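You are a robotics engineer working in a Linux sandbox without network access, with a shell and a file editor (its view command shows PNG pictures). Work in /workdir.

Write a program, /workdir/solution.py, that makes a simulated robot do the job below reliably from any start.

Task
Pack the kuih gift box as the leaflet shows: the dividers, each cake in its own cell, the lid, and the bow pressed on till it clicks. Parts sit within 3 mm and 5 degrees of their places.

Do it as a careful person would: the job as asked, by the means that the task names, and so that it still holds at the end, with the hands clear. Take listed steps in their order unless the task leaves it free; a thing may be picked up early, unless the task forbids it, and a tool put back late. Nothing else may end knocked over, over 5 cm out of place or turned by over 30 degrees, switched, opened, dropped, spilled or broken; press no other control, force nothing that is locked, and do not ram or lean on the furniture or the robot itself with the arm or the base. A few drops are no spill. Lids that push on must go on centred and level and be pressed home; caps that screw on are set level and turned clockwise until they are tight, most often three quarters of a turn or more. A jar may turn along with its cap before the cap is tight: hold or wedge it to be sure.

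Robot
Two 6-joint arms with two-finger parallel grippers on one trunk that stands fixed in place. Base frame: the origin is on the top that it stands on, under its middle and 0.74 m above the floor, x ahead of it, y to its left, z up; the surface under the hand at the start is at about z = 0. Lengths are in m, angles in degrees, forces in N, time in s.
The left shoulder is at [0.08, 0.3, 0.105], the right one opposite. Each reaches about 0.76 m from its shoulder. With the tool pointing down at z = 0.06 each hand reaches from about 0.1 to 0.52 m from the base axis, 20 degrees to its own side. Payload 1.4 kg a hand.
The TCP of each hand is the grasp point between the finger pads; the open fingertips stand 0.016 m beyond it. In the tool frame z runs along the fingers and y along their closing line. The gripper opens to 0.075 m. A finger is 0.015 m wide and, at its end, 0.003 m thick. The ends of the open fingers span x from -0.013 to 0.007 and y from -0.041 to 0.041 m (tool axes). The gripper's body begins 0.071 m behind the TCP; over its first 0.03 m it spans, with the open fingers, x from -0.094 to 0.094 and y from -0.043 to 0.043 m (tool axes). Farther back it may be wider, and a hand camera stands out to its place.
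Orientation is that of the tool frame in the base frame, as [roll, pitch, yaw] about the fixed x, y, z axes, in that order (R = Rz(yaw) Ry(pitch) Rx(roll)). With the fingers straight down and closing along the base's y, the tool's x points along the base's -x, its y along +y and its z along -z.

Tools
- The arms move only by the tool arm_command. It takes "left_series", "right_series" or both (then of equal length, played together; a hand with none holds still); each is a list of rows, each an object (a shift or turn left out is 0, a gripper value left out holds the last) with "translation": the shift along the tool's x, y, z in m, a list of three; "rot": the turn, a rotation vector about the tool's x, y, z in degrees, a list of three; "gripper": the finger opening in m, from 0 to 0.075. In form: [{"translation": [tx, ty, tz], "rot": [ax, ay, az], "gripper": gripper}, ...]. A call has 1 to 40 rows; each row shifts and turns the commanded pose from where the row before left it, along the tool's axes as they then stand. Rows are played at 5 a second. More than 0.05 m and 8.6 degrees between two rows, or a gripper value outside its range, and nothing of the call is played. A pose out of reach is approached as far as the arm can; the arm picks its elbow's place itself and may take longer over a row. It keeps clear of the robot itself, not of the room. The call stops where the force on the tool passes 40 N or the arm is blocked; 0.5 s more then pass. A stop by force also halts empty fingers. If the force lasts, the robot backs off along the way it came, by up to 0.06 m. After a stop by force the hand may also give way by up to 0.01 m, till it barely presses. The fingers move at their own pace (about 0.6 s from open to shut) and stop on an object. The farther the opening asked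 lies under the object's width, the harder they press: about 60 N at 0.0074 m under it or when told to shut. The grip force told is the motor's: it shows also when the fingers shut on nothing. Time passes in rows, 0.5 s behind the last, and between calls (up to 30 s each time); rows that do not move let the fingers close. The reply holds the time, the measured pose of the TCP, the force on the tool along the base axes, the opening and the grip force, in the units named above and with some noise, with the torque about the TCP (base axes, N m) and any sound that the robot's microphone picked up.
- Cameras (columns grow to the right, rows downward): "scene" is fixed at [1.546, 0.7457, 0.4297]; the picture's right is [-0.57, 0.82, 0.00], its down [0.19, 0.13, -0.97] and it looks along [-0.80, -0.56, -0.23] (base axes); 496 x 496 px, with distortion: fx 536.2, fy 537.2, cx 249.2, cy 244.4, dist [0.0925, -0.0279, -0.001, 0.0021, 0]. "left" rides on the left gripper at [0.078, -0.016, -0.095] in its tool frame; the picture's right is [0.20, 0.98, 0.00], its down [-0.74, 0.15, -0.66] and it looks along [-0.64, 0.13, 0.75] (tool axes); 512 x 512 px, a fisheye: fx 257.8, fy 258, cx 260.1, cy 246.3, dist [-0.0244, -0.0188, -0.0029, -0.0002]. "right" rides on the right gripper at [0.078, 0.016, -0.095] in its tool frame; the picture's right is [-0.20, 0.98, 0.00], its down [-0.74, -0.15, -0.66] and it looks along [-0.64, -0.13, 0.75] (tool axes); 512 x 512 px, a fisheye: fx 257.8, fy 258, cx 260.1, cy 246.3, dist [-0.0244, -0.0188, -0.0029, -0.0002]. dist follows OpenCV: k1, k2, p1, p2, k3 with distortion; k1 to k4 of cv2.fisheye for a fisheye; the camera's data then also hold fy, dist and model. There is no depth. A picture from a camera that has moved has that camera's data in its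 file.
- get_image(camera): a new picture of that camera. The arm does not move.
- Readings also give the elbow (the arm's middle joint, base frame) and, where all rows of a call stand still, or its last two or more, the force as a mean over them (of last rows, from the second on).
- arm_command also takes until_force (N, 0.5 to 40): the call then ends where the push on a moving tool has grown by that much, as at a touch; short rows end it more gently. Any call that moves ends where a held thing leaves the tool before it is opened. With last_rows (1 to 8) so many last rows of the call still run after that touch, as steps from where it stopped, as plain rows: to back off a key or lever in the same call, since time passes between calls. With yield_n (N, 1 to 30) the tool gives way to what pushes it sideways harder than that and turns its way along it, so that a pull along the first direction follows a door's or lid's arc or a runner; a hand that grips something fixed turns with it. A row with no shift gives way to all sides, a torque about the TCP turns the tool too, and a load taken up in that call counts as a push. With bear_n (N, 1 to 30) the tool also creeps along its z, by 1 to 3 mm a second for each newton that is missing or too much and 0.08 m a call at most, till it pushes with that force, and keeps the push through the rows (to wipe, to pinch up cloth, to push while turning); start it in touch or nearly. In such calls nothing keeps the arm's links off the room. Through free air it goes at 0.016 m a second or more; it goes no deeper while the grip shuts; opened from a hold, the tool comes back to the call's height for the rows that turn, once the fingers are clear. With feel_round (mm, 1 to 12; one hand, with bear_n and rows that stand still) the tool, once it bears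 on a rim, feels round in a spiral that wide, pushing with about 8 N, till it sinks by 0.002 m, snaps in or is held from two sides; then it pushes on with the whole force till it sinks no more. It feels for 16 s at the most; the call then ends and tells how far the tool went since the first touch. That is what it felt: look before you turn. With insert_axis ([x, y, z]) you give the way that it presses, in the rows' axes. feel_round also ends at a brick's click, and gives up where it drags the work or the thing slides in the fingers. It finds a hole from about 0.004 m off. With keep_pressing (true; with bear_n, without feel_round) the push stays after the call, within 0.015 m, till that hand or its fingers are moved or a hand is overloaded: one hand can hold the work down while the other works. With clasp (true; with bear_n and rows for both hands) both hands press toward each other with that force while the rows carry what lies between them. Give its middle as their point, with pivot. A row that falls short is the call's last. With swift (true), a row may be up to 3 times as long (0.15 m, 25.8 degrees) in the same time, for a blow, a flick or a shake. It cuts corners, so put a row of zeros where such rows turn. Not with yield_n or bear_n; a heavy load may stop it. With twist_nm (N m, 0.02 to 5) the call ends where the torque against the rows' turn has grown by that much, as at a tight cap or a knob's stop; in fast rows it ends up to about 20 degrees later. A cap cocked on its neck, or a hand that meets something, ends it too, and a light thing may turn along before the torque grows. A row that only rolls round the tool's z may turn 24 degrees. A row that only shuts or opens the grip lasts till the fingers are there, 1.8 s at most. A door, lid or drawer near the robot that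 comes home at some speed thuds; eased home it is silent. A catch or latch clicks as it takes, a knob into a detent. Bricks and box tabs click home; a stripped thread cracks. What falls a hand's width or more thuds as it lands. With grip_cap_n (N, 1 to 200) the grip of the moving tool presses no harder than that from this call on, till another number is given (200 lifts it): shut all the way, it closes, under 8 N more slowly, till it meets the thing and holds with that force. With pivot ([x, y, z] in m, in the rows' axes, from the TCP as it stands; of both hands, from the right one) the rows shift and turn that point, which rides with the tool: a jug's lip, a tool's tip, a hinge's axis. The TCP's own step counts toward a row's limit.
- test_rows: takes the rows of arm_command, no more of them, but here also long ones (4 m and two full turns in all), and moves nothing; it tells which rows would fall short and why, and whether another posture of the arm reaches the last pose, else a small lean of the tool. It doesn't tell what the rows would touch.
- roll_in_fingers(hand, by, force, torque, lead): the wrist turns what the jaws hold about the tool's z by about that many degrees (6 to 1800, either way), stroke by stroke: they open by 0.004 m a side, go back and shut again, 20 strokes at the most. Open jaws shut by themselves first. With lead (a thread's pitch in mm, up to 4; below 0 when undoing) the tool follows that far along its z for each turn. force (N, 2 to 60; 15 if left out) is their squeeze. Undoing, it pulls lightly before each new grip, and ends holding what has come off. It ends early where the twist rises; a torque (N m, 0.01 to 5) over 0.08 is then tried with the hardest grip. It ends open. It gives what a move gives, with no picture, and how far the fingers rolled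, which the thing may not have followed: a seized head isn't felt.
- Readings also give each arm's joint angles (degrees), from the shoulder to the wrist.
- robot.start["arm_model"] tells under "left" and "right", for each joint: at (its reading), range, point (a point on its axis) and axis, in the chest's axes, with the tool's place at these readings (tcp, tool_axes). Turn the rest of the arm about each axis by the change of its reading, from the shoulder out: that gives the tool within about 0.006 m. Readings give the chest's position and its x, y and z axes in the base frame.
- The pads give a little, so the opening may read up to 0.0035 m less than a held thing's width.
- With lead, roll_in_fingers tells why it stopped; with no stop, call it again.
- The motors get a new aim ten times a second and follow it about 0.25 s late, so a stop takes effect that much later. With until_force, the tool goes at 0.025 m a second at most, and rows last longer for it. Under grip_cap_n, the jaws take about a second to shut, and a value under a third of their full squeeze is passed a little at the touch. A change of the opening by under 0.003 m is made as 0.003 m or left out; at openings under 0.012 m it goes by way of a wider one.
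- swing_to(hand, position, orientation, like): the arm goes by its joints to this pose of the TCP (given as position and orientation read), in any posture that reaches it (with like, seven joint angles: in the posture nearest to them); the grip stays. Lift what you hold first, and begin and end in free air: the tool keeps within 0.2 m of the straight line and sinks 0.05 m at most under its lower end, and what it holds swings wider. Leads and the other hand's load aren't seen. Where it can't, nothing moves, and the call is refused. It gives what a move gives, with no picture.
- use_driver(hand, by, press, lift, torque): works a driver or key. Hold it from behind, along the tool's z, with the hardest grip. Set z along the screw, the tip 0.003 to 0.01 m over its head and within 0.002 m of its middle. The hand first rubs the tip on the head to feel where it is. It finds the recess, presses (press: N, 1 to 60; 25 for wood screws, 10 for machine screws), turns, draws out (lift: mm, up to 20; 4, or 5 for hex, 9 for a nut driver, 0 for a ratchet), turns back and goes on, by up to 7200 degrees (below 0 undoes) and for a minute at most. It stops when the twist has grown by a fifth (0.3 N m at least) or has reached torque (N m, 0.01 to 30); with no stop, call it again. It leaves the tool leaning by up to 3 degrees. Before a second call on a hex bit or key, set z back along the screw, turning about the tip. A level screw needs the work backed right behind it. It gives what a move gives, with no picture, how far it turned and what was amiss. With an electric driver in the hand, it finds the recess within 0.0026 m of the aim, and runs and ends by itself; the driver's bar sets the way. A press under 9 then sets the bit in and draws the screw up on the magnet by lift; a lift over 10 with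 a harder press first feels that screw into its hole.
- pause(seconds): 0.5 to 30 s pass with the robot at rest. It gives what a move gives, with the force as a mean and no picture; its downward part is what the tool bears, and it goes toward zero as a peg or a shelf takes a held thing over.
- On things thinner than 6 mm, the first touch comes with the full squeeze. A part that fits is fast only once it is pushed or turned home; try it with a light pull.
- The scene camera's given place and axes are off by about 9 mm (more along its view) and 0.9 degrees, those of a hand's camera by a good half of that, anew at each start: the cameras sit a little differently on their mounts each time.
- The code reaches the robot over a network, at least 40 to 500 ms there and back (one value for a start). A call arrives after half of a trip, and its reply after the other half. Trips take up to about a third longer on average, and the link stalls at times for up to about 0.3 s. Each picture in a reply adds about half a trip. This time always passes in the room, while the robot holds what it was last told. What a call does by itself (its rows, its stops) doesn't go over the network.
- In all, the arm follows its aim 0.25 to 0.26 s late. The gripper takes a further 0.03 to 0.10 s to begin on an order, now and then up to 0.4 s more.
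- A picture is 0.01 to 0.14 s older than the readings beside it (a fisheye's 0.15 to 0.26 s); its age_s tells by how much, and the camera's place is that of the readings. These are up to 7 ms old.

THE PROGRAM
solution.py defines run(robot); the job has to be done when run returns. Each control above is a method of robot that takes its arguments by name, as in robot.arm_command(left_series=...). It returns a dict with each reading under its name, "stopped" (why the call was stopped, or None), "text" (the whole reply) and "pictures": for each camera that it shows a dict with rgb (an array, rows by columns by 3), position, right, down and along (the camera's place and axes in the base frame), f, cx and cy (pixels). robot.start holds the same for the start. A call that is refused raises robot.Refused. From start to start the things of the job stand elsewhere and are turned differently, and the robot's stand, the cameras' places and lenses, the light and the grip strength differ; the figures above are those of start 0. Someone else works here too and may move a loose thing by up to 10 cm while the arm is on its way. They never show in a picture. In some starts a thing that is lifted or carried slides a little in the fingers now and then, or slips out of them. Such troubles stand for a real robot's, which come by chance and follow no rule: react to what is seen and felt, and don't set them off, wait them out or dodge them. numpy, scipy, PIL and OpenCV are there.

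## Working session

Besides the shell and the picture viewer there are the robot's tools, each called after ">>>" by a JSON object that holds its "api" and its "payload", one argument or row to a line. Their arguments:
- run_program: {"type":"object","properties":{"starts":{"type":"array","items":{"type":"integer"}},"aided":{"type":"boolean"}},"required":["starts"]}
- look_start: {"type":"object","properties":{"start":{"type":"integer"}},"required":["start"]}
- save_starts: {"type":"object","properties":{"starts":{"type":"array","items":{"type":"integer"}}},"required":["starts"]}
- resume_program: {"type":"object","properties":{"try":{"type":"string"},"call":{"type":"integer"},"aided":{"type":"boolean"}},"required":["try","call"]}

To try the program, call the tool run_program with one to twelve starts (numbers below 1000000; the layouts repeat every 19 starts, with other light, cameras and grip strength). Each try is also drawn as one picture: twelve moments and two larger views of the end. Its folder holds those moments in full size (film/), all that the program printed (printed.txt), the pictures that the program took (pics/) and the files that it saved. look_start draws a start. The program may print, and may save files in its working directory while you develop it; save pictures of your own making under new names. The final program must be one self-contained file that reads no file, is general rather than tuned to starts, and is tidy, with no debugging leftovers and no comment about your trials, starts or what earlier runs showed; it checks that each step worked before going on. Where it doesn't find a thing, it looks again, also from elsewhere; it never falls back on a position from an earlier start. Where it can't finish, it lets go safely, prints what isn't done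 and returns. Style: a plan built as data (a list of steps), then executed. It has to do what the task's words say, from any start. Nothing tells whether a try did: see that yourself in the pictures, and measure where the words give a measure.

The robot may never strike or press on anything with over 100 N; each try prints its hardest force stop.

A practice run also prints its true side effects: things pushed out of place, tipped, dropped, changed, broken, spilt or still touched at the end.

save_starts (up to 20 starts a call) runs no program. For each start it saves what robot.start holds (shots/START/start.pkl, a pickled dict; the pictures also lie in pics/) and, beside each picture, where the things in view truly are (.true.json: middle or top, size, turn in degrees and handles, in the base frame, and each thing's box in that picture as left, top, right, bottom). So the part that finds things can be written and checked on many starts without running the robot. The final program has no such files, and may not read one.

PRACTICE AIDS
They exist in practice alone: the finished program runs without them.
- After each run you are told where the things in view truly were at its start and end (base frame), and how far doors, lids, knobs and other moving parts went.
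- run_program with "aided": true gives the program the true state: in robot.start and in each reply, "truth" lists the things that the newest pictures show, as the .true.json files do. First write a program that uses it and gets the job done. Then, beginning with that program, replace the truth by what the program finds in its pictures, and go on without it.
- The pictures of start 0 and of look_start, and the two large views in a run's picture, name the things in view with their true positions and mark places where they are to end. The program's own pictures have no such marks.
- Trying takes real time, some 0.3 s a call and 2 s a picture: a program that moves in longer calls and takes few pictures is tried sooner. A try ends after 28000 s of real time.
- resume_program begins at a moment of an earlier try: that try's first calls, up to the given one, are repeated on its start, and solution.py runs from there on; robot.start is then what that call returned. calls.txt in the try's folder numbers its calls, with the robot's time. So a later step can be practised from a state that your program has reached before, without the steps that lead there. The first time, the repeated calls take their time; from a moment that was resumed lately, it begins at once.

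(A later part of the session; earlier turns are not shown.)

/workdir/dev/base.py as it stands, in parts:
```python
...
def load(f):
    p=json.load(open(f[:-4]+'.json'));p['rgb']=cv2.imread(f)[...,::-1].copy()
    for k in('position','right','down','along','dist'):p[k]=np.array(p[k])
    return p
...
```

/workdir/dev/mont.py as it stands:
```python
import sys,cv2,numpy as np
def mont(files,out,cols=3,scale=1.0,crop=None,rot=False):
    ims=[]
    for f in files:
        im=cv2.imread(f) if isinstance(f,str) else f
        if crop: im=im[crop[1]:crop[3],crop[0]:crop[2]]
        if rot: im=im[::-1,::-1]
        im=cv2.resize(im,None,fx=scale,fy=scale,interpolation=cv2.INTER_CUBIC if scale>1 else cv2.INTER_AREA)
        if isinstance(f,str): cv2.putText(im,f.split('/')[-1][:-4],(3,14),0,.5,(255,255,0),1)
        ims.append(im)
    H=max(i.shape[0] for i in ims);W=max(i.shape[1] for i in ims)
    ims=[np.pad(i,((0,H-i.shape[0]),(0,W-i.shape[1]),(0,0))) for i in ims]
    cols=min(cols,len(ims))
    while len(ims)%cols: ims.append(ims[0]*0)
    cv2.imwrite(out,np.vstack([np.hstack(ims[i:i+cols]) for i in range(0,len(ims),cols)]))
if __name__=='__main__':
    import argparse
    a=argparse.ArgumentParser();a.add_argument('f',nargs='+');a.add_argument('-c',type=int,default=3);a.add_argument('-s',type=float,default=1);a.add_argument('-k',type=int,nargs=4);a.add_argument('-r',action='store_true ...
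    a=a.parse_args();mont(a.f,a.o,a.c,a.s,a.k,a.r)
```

>>> {"api": "run_program", "payload": {
  "starts": [20,21,25,26,28,30,34,35,36],
  "aided": true
}}

```text
start 20: the program ran to its end; ended at 88 s after 64 calls; force stops 0; side effects: none; picture: runs/009_start20/film.png
truly, at the start (base frame, m): gift box middle [0.291, 0.213, 0.019], turned -133.0 degrees; yellow divider middle [0.416, 0.408, 0.017], turned -132.0 degrees; yellow divider middle [0.44, 0.386, 0.017], turned -132.0 degrees; white divider middle [0.464, 0.365, 0.017], turned -132.0 degrees; white divider middle [0.488, 0.344, 0.017], turned -132.0 degrees; yellow tapioca cake middle [0.199, -0.057, 0.018], turned -138.0 degrees; pink layer cake middle [0.196, 0.036, 0.018], turned -131.0 degrees; blue rice cake middle [0.154, -0.105, 0.018], turned -135.0 degrees; green rice cake middle [0.244, -0.009, 0.018], turned -128.0 degrees; red bean cake middle [0.106, -0.06, 0.017], turned -132.0 degrees; green rice cake middle [0.292, -0.054, 0.018], turned -136.0 degrees; blue rice cake middle [0.201, -0.15, 0.018], turned -129.0 degrees; pink layer cake middle [0.151, -0.012, 0.018], turned -133.0 degrees; yellow tapioca cake middle [0.247, -0.102, 0.018], turned -137.0 degrees; clear lid middle [0.626, 0.262, 0.016], turned -121.0 degrees; ribbon bow middle [0.404, 0.067, 0.018], turned -86.0 degrees
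truly, at the end (base frame, m): gift box middle [0.291, 0.213, 0.019], turned -133.0 degrees; yellow divider middle [0.416, 0.408, 0.017], turned -132.0 degrees; yellow divider middle [0.44, 0.386, 0.017], turned -132.0 degrees; white divider middle [0.464, 0.365, 0.017], turned -132.0 degrees; white divider middle [0.488, 0.344, 0.017], turned -132.0 degrees; yellow tapioca cake middle [0.199, -0.057, 0.018], turned -138.0 degrees; pink layer cake middle [0.196, 0.036, 0.018], turned -131.0 degrees; blue rice cake middle [0.154, -0.105, 0.018], turned -135.0 degrees; green rice cake middle [0.244, -0.009, 0.018], turned -128.0 degrees; red bean cake middle [0.106, -0.06, 0.017], turned -132.0 degrees; green rice cake middle [0.292, -0.054, 0.018], turned -136.0 degrees; blue rice cake middle [0.201, -0.15, 0.018], turned -129.0 degrees; pink layer cake middle [0.151, -0.012, 0.018], turned -133.0 degrees; yellow tapioca cake middle [0.247, -0.102, 0.018], turned -137.0 degrees; clear lid middle [0.626, 0.262, 0.016], turned -121.0 degrees; ribbon bow middle [0.404, 0.067, 0.018], turned -86.0 degrees

start 21: the program ran to its end; ended at 75 s after 64 calls; force stops 0; side effects: none; picture: runs/009_start21/film.png
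truly, at the start (base frame, m): gift box middle [0.315, -0.266, 0.019], turned -40.0 degrees; yellow divider middle [0.115, -0.179, 0.017], turned -11.0 degrees; yellow divider middle [0.121, -0.148, 0.017], turned -11.0 degrees; white divider middle [0.127, -0.117, 0.017], turned -11.0 degrees; white divider middle [0.133, -0.085, 0.017], turned -11.0 degrees; yellow tapioca cake middle [0.552, -0.418, 0.018], turned -82.0 degrees; pink layer cake middle [0.473, -0.369, 0.018], turned -75.0 degrees; blue rice cake middle [0.567, -0.482, 0.018], turned -79.0 degrees; green rice cake middle [0.537, -0.354, 0.018], turned -72.0 degrees; red bean cake middle [0.503, -0.497, 0.017], turned -76.0 degrees; green rice cake middle [0.601, -0.339, 0.018], turned -80.0 degrees; blue rice cake middle [0.632, -0.467, 0.018], turned -73.0 degrees; pink layer cake middle [0.488, -0.433, 0.018], turned -77.0 degrees; yellow tapioca cake middle [0.617, -0.403, 0.018], turned -81.0 degrees; clear lid middle [0.317, 0.087, 0.016], turned 71.0 degrees; ribbon bow middle [0.456, -0.083, 0.018], turned 63.0 degrees
truly, at the end (base frame, m): gift box middle [0.315, -0.266, 0.019], turned -40.0 degrees; yellow divider middle [0.115, -0.179, 0.017], turned -11.0 degrees; yellow divider middle [0.121, -0.148, 0.017], turned -11.0 degrees; white divider middle [0.127, -0.117, 0.017], turned -11.0 degrees; white divider middle [0.133, -0.085, 0.017], turned -11.0 degrees; yellow tapioca cake middle [0.552, -0.418, 0.018], turned -82.0 degrees; pink layer cake middle [0.473, -0.369, 0.018], turned -75.0 degrees; blue rice cake middle [0.567, -0.482, 0.018], turned -79.0 degrees; green rice cake middle [0.537, -0.354, 0.018], turned -72.0 degrees; red bean cake middle [0.503, -0.497, 0.017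], turned -76.0 degrees; green rice cake middle [0.601, -0.339, 0.018], turned -80.0 degrees; blue rice cake middle [0.632, -0.467, 0.018], turned -73.0 degrees; pink layer cake middle [0.488, -0.433, 0.018], turned -77.0 degrees; yellow tapioca cake middle [0.617, -0.403, 0.018], turned -81.0 degrees; clear lid middle [0.317, 0.087, 0.016], turned 71.0 degrees; ribbon bow middle [0.456, -0.083, 0.018], turned 63.0 degrees

start 25: the program ran to its end; ended at 85 s after 64 calls; force stops 0; side effects: none; picture: runs/009_start25/film.png
truly, at the start (base frame, m): gift box middle [0.563, -0.124, 0.019], turned -177.0 degrees; yellow divider middle [0.692, 0.124, 0.017], turned 172.0 degrees; yellow divider middle [0.688, 0.093, 0.017], turned 172.0 degrees; white divider middle [0.683, 0.061, 0.017], turned 172.0 degrees; white divider middle [0.678, 0.029, 0.017], turned 172.0 degrees; yellow tapioca cake middle [0.261, 0.004, 0.018], turned 160.0 degrees; pink layer cake middle [0.341, 0.051, 0.018], turned 167.0 degrees; blue rice cake middle [0.197, 0.021, 0.018], turned 163.0 degrees; green rice cake middle [0.324, -0.013, 0.018], turned 170.0 degrees; red bean cake middle [0.214, 0.085, 0.017], turned 166.0 degrees; green rice cake middle [0.307, -0.077, 0.018], turned 162.0 degrees; blue rice cake middle [0.18, -0.043, 0.018], turned 169.0 degrees; pink layer cake middle [0.278, 0.068, 0.018], turned 165.0 degrees; yellow tapioca cake middle [0.244, -0.06, 0.018], turned 161.0 degrees; clear lid middle [0.818, -0.207, 0.016], turned -146.0 degrees; ribbon bow middle [0.4, -0.191, 0.018], turned -79.0 degrees
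truly, at the end (base frame, m): gift box middle [0.563, -0.124, 0.019], turned -177.0 degrees; yellow divider middle [0.692, 0.124, 0.017], turned 172.0 degrees; yellow divider middle [0.688, 0.093, 0.017], turned 172.0 degrees; white divider middle [0.683, 0.061, 0.017], turned 172.0 degrees; white divider middle [0.678, 0.029, 0.017], turned 172.0 degrees; yellow tapioca cake middle [0.261, 0.004, 0.018], turned 160.0 degrees; pink layer cake middle [0.341, 0.051, 0.018], turned 167.0 degrees; blue rice cake middle [0.197, 0.021, 0.018], turned 163.0 degrees; green rice cake middle [0.324, -0.013, 0.018], turned 170.0 degrees; red bean cake middle [0.214, 0.085, 0.017], turned 166.0 degrees; green rice cake middle [0.307, -0.077, 0.018], turned 162.0 degrees; blue rice cake middle [0.18, -0.043, 0.018], turned 169.0 degrees; pink layer cake middle [0.278, 0.068, 0.018], turned 165.0 degrees; yellow tapioca cake middle [0.244, -0.06, 0.018], turned 161.0 degrees; clear lid middle [0.818, -0.207, 0.016], turned -146.0 degrees; ribbon bow middle [0.4, -0.191, 0.018], turned -79.0 degrees

start 26: the program ran to its end; ended at 75 s after 64 calls; force stops 0; side effects: none; picture: runs/009_start26/film.png
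truly, at the start (base frame, m): gift box middle [0.341, 0.253, 0.019], turned -55.0 degrees; yellow divider middle [0.498, 0.481, 0.017], turned -157.0 degrees; yellow divider middle [0.51, 0.451, 0.017], turned -157.0 degrees; white divider middle [0.523, 0.422, 0.017], turned -157.0 degrees; white divider middle [0.535, 0.392, 0.017], turned -157.0 degrees; yellow tapioca cake middle [0.248, -0.094, 0.018], turned -162.0 degrees; pink layer cake middle [0.283, -0.008, 0.018], turned -155.0 degrees; blue rice cake middle [0.188, -0.12, 0.018], turned -159.0 degrees; green rice cake middle [0.309, -0.068, 0.018], turned -152.0 degrees; red bean cake middle [0.162, -0.06, 0.017], turned -156.0 degrees; green rice cake middle [0.335, -0.129, 0.018], turned -160.0 degrees; blue rice cake middle [0.214, -0.181, 0.018], turned -153.0 degrees; pink layer cake middle [0.222, -0.034, 0.018], turned -157.0 degrees; yellow tapioca cake middle [0.274, -0.155, 0.018], turned -161.0 degrees; clear lid middle [0.756, 0.37, 0.016], turned 139.0 degrees; ribbon bow middle [0.538, 0.072, 0.018], turned -31.0 degrees
truly, at the end (base frame, m): gift box middle [0.341, 0.253, 0.019], turned -55.0 degrees; yellow divider middle [0.498, 0.481, 0.017], turned -157.0 degrees; yellow divider middle [0.51, 0.451, 0.017], turned -157.0 degrees; white divider middle [0.523, 0.422, 0.017], turned -157.0 degrees; white divider middle [0.535, 0.392, 0.017], turned -157.0 degrees; yellow tapioca cake middle [0.248, -0.094, 0.018], turned -162.0 degrees; pink layer cake middle [0.283, -0.008, 0.018], turned -155.0 degrees; blue rice cake middle [0.188, -0.12, 0.018], turned -159.0 degrees; green rice cake middle [0.309, -0.068, 0.018], turned -152.0 degrees; red bean cake middle [0.162, -0.06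, 0.017], turned -156.0 degrees; green rice cake middle [0.335, -0.129, 0.018], turned -160.0 degrees; blue rice cake middle [0.214, -0.181, 0.018], turned -153.0 degrees; pink layer cake middle [0.222, -0.034, 0.018], turned -157.0 degrees; yellow tapioca cake middle [0.274, -0.155, 0.018], turned -161.0 degrees; clear lid middle [0.756, 0.37, 0.016], turned 139.0 degrees; ribbon bow middle [0.538, 0.072, 0.018], turned -31.0 degrees

start 28: the program ran to its end; ended at 73 s after 64 calls; force stops 0; side effects: none; picture: runs/009_start28/film.png
truly, at the start (base frame, m): gift box middle [0.559, 0.216, 0.019], turned 70.0 degrees; yellow divider middle [0.794, 0.191, 0.017], turned -176.0 degrees; yellow divider middle [0.796, 0.16, 0.017], turned -176.0 degrees; white divider middle [0.798, 0.128, 0.017], turned -176.0 degrees; white divider middle [0.8, 0.096, 0.017], turned -176.0 degrees; yellow tapioca cake middle [0.256, 0.047, 0.018], turned 158.0 degrees; pink layer cake middle [0.338, 0.09, 0.018], turned 165.0 degrees; blue rice cake middle [0.193, 0.066, 0.018], turned 161.0 degrees; green rice cake middle [0.319, 0.027, 0.018], turned 168.0 degrees; red bean cake middle [0.212, 0.129, 0.017], turned 164.0 degrees; green rice cake middle [0.3, -0.036, 0.018], turned 160.0 degrees; blue rice cake middle [0.173, 0.003, 0.018], turned 167.0 degrees; pink layer cake middle [0.275, 0.11, 0.018], turned 163.0 degrees; yellow tapioca cake middle [0.236, -0.016, 0.018], turned 159.0 degrees; clear lid middle [0.558, -0.036, 0.016], turned -88.0 degrees; ribbon bow middle [0.369, -0.192, 0.018], turned 148.0 degrees
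truly, at the end (base frame, m): gift box middle [0.559, 0.216, 0.019], turned 70.0 degrees; yellow divider middle [0.794, 0.191, 0.017], turned -176.0 degrees; yellow divider middle [0.796, 0.16, 0.017], turned -176.0 degrees; white divider middle [0.798, 0.128, 0.017], turned -176.0 degrees; white divider middle [0.8, 0.096, 0.017], turned -176.0 degrees; yellow tapioca cake middle [0.256, 0.047, 0.018], turned 158.0 degrees; pink layer cake middle [0.338, 0.09, 0.018], turned 165.0 degrees; blue rice cake middle [0.193, 0.066, 0.018], turned 161.0 degrees; green rice cake middle [0.319, 0.027, 0.018], turned 168.0 degrees; red bean cake middle [0.212, 0.129, 0.017], turned 164.0 degrees; green rice cake middle [0.3, -0.036, 0.018], turned 160.0 degrees; blue rice cake middle [0.173, 0.003, 0.018], turned 167.0 degrees; pink layer cake middle [0.275, 0.11, 0.018], turned 163.0 degrees; yellow tapioca cake middle [0.236, -0.016, 0.018], turned 159.0 degrees; clear lid middle [0.558, -0.036, 0.016], turned -88.0 degrees; ribbon bow middle [0.369, -0.192, 0.018], turned 148.0 degrees

start 30: the program ran to its end; ended at 74 s after 64 calls; force stops 0; side effects: none; picture: runs/009_start30/film.png
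truly, at the start (base frame, m): gift box middle [0.541, -0.002, 0.019], turned -93.0 degrees; yellow divider middle [0.792, 0.099, 0.017], turned 170.0 degrees; yellow divider middle [0.787, 0.067, 0.017], turned 170.0 degrees; white divider middle [0.782, 0.036, 0.017], turned 170.0 degrees; white divider middle [0.776, 0.004, 0.017], turned 170.0 degrees; yellow tapioca cake middle [0.268, 0.056, 0.018], turned 158.0 degrees; pink layer cake middle [0.351, 0.1, 0.018], turned 165.0 degrees; blue rice cake middle [0.205, 0.075, 0.018], turned 161.0 degrees; green rice cake middle [0.331, 0.036, 0.018], turned 168.0 degrees; red bean cake middle [0.225, 0.138, 0.017], turned 164.0 degrees; green rice cake middle [0.312, -0.027, 0.018], turned 160.0 degrees; blue rice cake middle [0.186, 0.012, 0.018], turned 167.0 degrees; pink layer cake middle [0.288, 0.119, 0.018], turned 163.0 degrees; yellow tapioca cake middle [0.249, -0.007, 0.018], turned 159.0 degrees; clear lid middle [0.807, -0.17, 0.016], turned -173.0 degrees; ribbon bow middle [0.242, -0.157, 0.018], turned -56.0 degrees
truly, at the end (base frame, m): gift box middle [0.541, -0.002, 0.019], turned -93.0 degrees; yellow divider middle [0.792, 0.099, 0.017], turned 170.0 degrees; yellow divider middle [0.787, 0.067, 0.017], turned 170.0 degrees; white divider middle [0.782, 0.036, 0.017], turned 170.0 degrees; white divider middle [0.776, 0.004, 0.017], turned 170.0 degrees; yellow tapioca cake middle [0.296, 0.067, 0.018], turned 159.0 degrees; pink layer cake middle [0.351, 0.1, 0.018], turned 165.0 degrees; blue rice cake middle [0.205, 0.075, 0.018], turned 161.0 degrees; green rice cake middle [0.331, 0.036, 0.018], turned 168.0 degrees; red bean cake middle [0.225, 0.138, 0.017], turned 164.0 degrees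; green rice cake middle [0.312, -0.027, 0.018], turned 160.0 degrees; blue rice cake middle [0.186, 0.012, 0.018], turned 167.0 degrees; pink layer cake middle [0.288, 0.119, 0.018], turned 163.0 degrees; yellow tapioca cake middle [0.249, -0.007, 0.018], turned 159.0 degrees; clear lid middle [0.807, -0.17, 0.016], turned -173.0 degrees; ribbon bow middle [0.242, -0.157, 0.018], turned -56.0 degrees

start 34: the program ran to its end; ended at 82 s after 64 calls; force stops 0; side effects: none; picture: runs/009_start34/film.png
truly, at the start (base frame, m): gift box middle [0.526, 0.06, 0.019], turned 4.0 degrees; yellow divider middle [0.797, 0.199, 0.017], turned 141.0 degrees; yellow divider middle [0.777, 0.174, 0.017], turned 141.0 degrees; white divider middle [0.757, 0.149, 0.017], turned 141.0 degrees; white divider middle [0.736, 0.124, 0.017], turned 141.0 degrees; yellow tapioca cake middle [0.243, 0.053, 0.018], turned 142.0 degrees; pink layer cake middle [0.334, 0.073, 0.018], turned 149.0 degrees; blue rice cake middle [0.187, 0.089, 0.018], turned 145.0 degrees; green rice cake middle [0.298, 0.017, 0.018], turned 152.0 degrees; red bean cake middle [0.223, 0.144, 0.017], turned 148.0 degrees; green rice cake middle [0.263, -0.038, 0.018], turned 144.0 degrees; blue rice cake middle [0.152, 0.033, 0.018], turned 151.0 degrees; pink layer cake middle [0.278, 0.109, 0.018], turned 147.0 degrees; yellow tapioca cake middle [0.207, -0.003, 0.018], turned 143.0 degrees; clear lid middle [0.73, -0.203, 0.016], turned -21.0 degrees; ribbon bow middle [0.398, -0.215, 0.018], turned -54.0 degrees
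truly, at the end (base frame, m): gift box middle [0.526, 0.06, 0.019], turned 4.0 degrees; yellow divider middle [0.797, 0.199, 0.017], turned 141.0 degrees; yellow divider middle [0.777, 0.174, 0.017], turned 141.0 degrees; white divider middle [0.757, 0.149, 0.017], turned 141.0 degrees; white divider middle [0.736, 0.124, 0.017], turned 141.0 degrees; yellow tapioca cake middle [0.243, 0.053, 0.018], turned 142.0 degrees; pink layer cake middle [0.334, 0.073, 0.018], turned 149.0 degrees; blue rice cake middle [0.187, 0.089, 0.018], turned 145.0 degrees; green rice cake middle [0.298, 0.017, 0.018], turned 152.0 degrees; red bean cake middle [0.223, 0.144, 0.017], turned 148.0 degrees; green rice cake middle [0.263, -0.038, 0.018], turned 144.0 degrees; blue rice cake middle [0.152, 0.033, 0.018], turned 151.0 degrees; pink layer cake middle [0.278, 0.109, 0.018], turned 147.0 degrees; yellow tapioca cake middle [0.207, -0.003, 0.018], turned 143.0 degrees; clear lid middle [0.73, -0.203, 0.016], turned -21.0 degrees; ribbon bow middle [0.398, -0.215, 0.018], turned -54.0 degrees

start 35: the program ran to its end; ended at 73 s after 64 calls; force stops 0; side effects: none; picture: runs/009_start35/film.png
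truly, at the start (base frame, m): gift box middle [0.477, -0.059, 0.019], turned -121.0 degrees; yellow divider middle [0.169, -0.052, 0.017], turned -41.0 degrees; yellow divider middle [0.19, -0.028, 0.017], turned -41.0 degrees; white divider middle [0.211, -0.004, 0.017], turned -41.0 degrees; white divider middle [0.232, 0.02, 0.017], turned -41.0 degrees; yellow tapioca cake middle [0.541, -0.412, 0.018], turned -32.0 degrees; pink layer cake middle [0.452, -0.44, 0.018], turned -25.0 degrees; blue rice cake middle [0.599, -0.443, 0.018], turned -29.0 degrees; green rice cake middle [0.482, -0.382, 0.018], turned -22.0 degrees; red bean cake middle [0.569, -0.501, 0.017], turned -26.0 degrees; green rice cake middle [0.512, -0.323, 0.018], turned -30.0 degrees; blue rice cake middle [0.63, -0.384, 0.018], turned -23.0 degrees; pink layer cake middle [0.51, -0.471, 0.018], turned -27.0 degrees; yellow tapioca cake middle [0.571, -0.354, 0.018], turned -31.0 degrees; clear lid middle [0.326, 0.158, 0.016], turned 117.0 degrees; ribbon bow middle [0.328, -0.223, 0.018], turned -134.0 degrees
truly, at the end (base frame, m): gift box middle [0.477, -0.059, 0.019], turned -121.0 degrees; yellow divider middle [0.169, -0.052, 0.017], turned -41.0 degrees; yellow divider middle [0.19, -0.028, 0.017], turned -41.0 degrees; white divider middle [0.211, -0.004, 0.017], turned -41.0 degrees; white divider middle [0.232, 0.02, 0.017], turned -41.0 degrees; yellow tapioca cake middle [0.541, -0.412, 0.018], turned -32.0 degrees; pink layer cake middle [0.452, -0.44, 0.018], turned -25.0 degrees; blue rice cake middle [0.599, -0.443, 0.018], turned -29.0 degrees; green rice cake middle [0.482, -0.382, 0.018], turned -22.0 degrees; red bean cake middle [0.569, -0.501, 0.017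], turned -26.0 degrees; green rice cake middle [0.512, -0.323, 0.018], turned -30.0 degrees; blue rice cake middle [0.63, -0.384, 0.018], turned -23.0 degrees; pink layer cake middle [0.51, -0.471, 0.018], turned -27.0 degrees; yellow tapioca cake middle [0.571, -0.354, 0.018], turned -31.0 degrees; clear lid middle [0.326, 0.158, 0.016], turned 117.0 degrees; ribbon bow middle [0.328, -0.223, 0.018], turned -134.0 degrees

start 36: the program ran to its end; ended at 79 s after 64 calls; force stops 0; side effects: none; picture: runs/009_start36/film.png
truly, at the start (base frame, m): gift box middle [0.481, 0.041, 0.019], turned 111.0 degrees; yellow divider middle [0.76, 0.198, 0.017], turned 151.0 degrees; yellow divider middle [0.744, 0.17, 0.017], turned 151.0 degrees; white divider middle [0.729, 0.142, 0.017], turned 151.0 degrees; white divider middle [0.713, 0.114, 0.017], turned 151.0 degrees; yellow tapioca cake middle [0.222, -0.092, 0.018], turned 173.0 degrees; pink layer cake middle [0.29, -0.028, 0.018], turned -180.0 degrees; blue rice cake middle [0.156, -0.09, 0.018], turned 176.0 degrees; green rice cake middle [0.288, -0.094, 0.018], turned -177.0 degrees; red bean cake middle [0.158, -0.024, 0.017], turned 179.0 degrees; green rice cake middle [0.286, -0.16, 0.018], turned 175.0 degrees; blue rice cake middle [0.154, -0.156, 0.018], turned -178.0 degrees; pink layer cake middle [0.224, -0.026, 0.018], turned 178.0 degrees; yellow tapioca cake middle [0.22, -0.158, 0.018], turned 174.0 degrees; clear lid middle [0.768, -0.083, 0.016], turned 175.0 degrees; ribbon bow middle [0.423, -0.171, 0.018], turned -74.0 degrees
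truly, at the end (base frame, m): gift box middle [0.481, 0.041, 0.019], turned 111.0 degrees; yellow divider middle [0.76, 0.198, 0.017], turned 151.0 degrees; yellow divider middle [0.744, 0.17, 0.017], turned 151.0 degrees; white divider middle [0.729, 0.142, 0.017], turned 151.0 degrees; white divider middle [0.713, 0.114, 0.017], turned 151.0 degrees; yellow tapioca cake middle [0.222, -0.092, 0.018], turned 173.0 degrees; pink layer cake middle [0.29, -0.028, 0.018], turned -180.0 degrees; blue rice cake middle [0.156, -0.09, 0.018], turned 176.0 degrees; green rice cake middle [0.288, -0.094, 0.018], turned -177.0 degrees; red bean cake middle [0.158, -0.024, 0.017], turned 179.0 degrees; green rice cake middle [0.286, -0.16, 0.018], turned 175.0 degrees; blue rice cake middle [0.154, -0.156, 0.018], turned -178.0 degrees; pink layer cake middle [0.224, -0.026, 0.018], turned 178.0 degrees; yellow tapioca cake middle [0.22, -0.158, 0.018], turned 174.0 degrees; clear lid middle [0.768, -0.083, 0.016], turned 175.0 degrees; ribbon bow middle [0.423, -0.171, 0.018], turned -74.0 degrees
```

```bash
cd /workdir; cat > dev/data.py <<'EOF'
import pickle,glob
def logs(pat='009_*'):
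    for d in sorted(glob.glob('/workdir/runs/'+pat)):yield int(d.split('start')[-1]),pickle.load(open(d+'/log.pkl','rb'))
EOF
python3 - <<'EOF'
import sys;sys.path.insert(0,'dev')
from mont import mont
from data import logs
ims=[]
for s,L in logs():
    if s in(21,30):ims+=[x['pic']['rgb'][...,::-1] for x in L if x['tag']=='survey']
mont(ims,'dev/v.png',5,.72,rot=True)
EOF
```

```text
(no output)
```

View /workdir/dev/v.png

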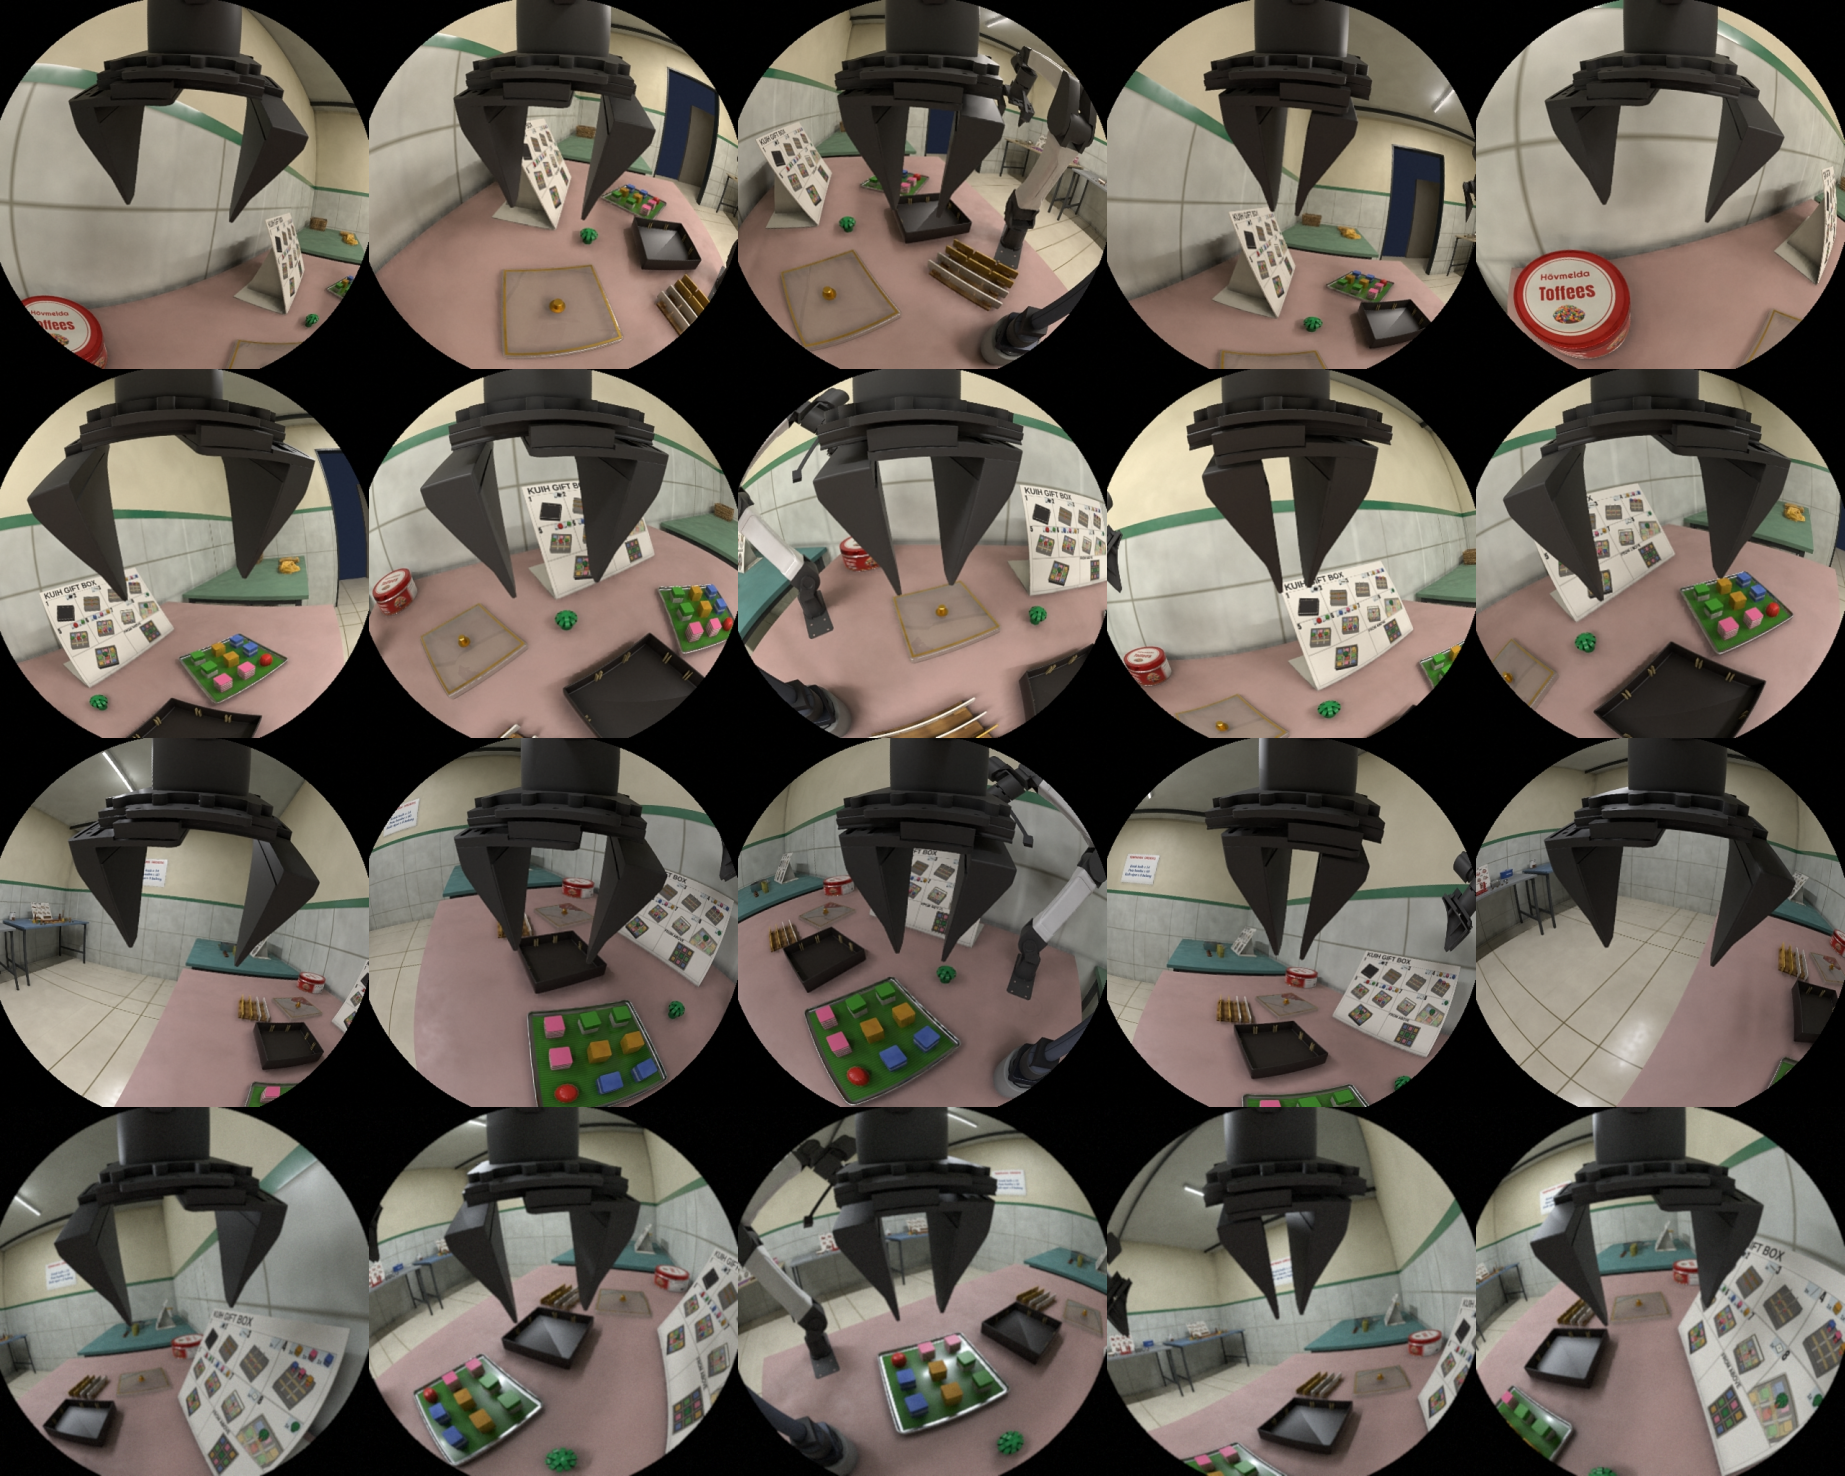

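```bash
cd /workdir; python3 - <<'EOF'
import sys;sys.path.insert(0,'dev')
from mont import mont
from data import logs
import cv2,numpy as np
ims=[]
for s,L in logs():
    if s in(20,26,34,35):
        for i,x in enumerate(L):
            if x['tag']=='divider':
                im=(255*(x['pic']['rgb'][::-1,::-1,::-1]/255.)**.8).astype(np.uint8)[200:,20:490].copy();cv2.putText(im,f'{s}:{i}',(5,300),0,.6,(0,255,255),1);ims.append(im)
mont(ims,'dev/v.png',4,1)
EOF
```

```text
(no output)
```

View /workdir/dev/v.png

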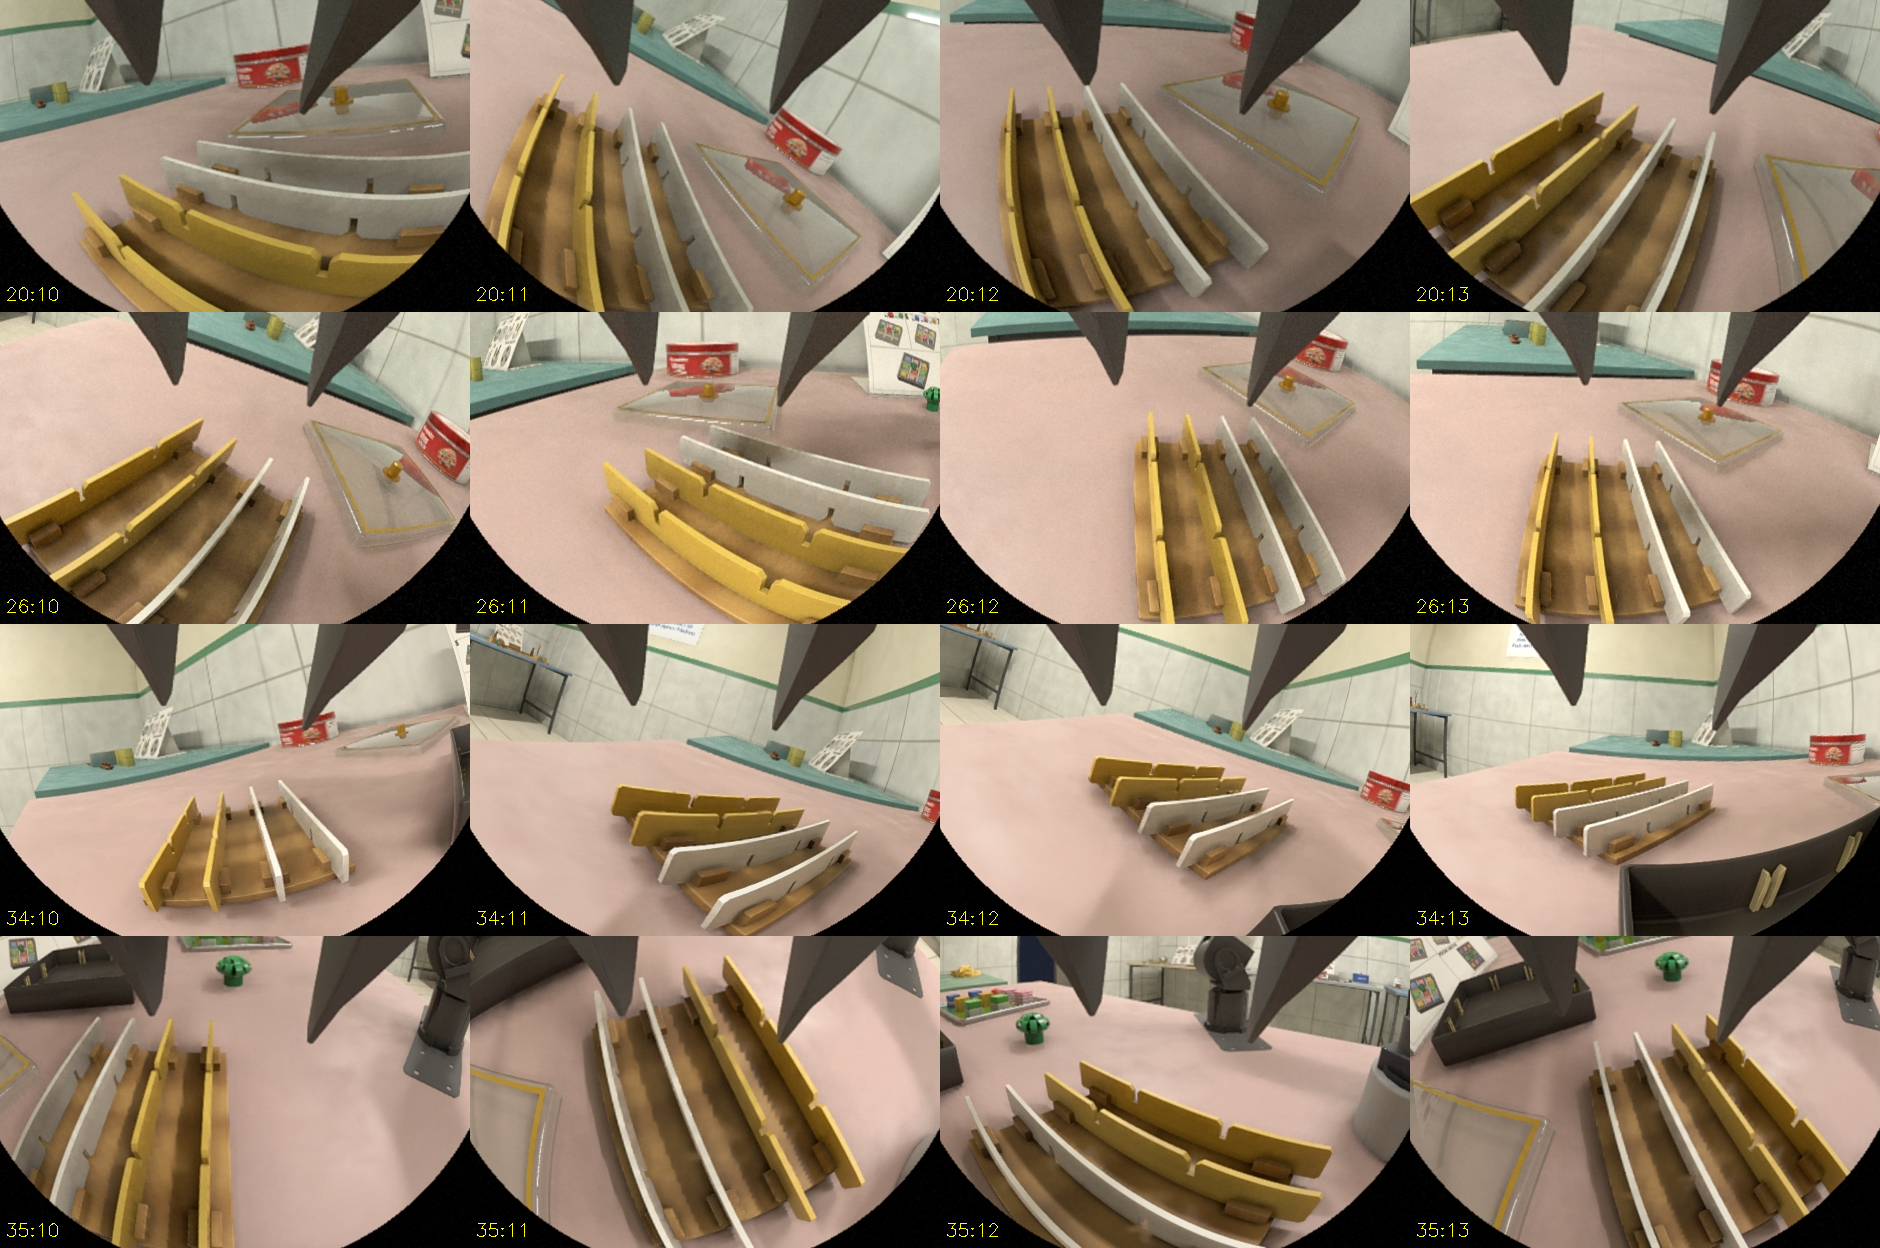

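```bash
cd /workdir; python3 - <<'EOF'
import sys;sys.path.insert(0,'dev')
from mont import mont
from data import logs
import cv2,numpy as np
ims=[]
for tag,SS in(('cake',(21,25,30,36)),('lid',(20,21,28,36)),('bow',(21,25,26,35))):
  for s,L in logs():
    if s in SS:
        for i,x in [(i,x) for i,x in enumerate(L) if x['tag']==tag][:2 if tag=='cake' else 1]:
                im=(255*(x['pic']['rgb'][::-1,::-1,::-1]/255.)**.8).astype(np.uint8)[200:,20:490].copy();cv2.putText(im,f'{s}:{i}',(5,300),0,.6,(0,255,255),1);ims.append(im)
mont(ims,'dev/v.png',4,1)
EOF
```

```text
(no output)
```

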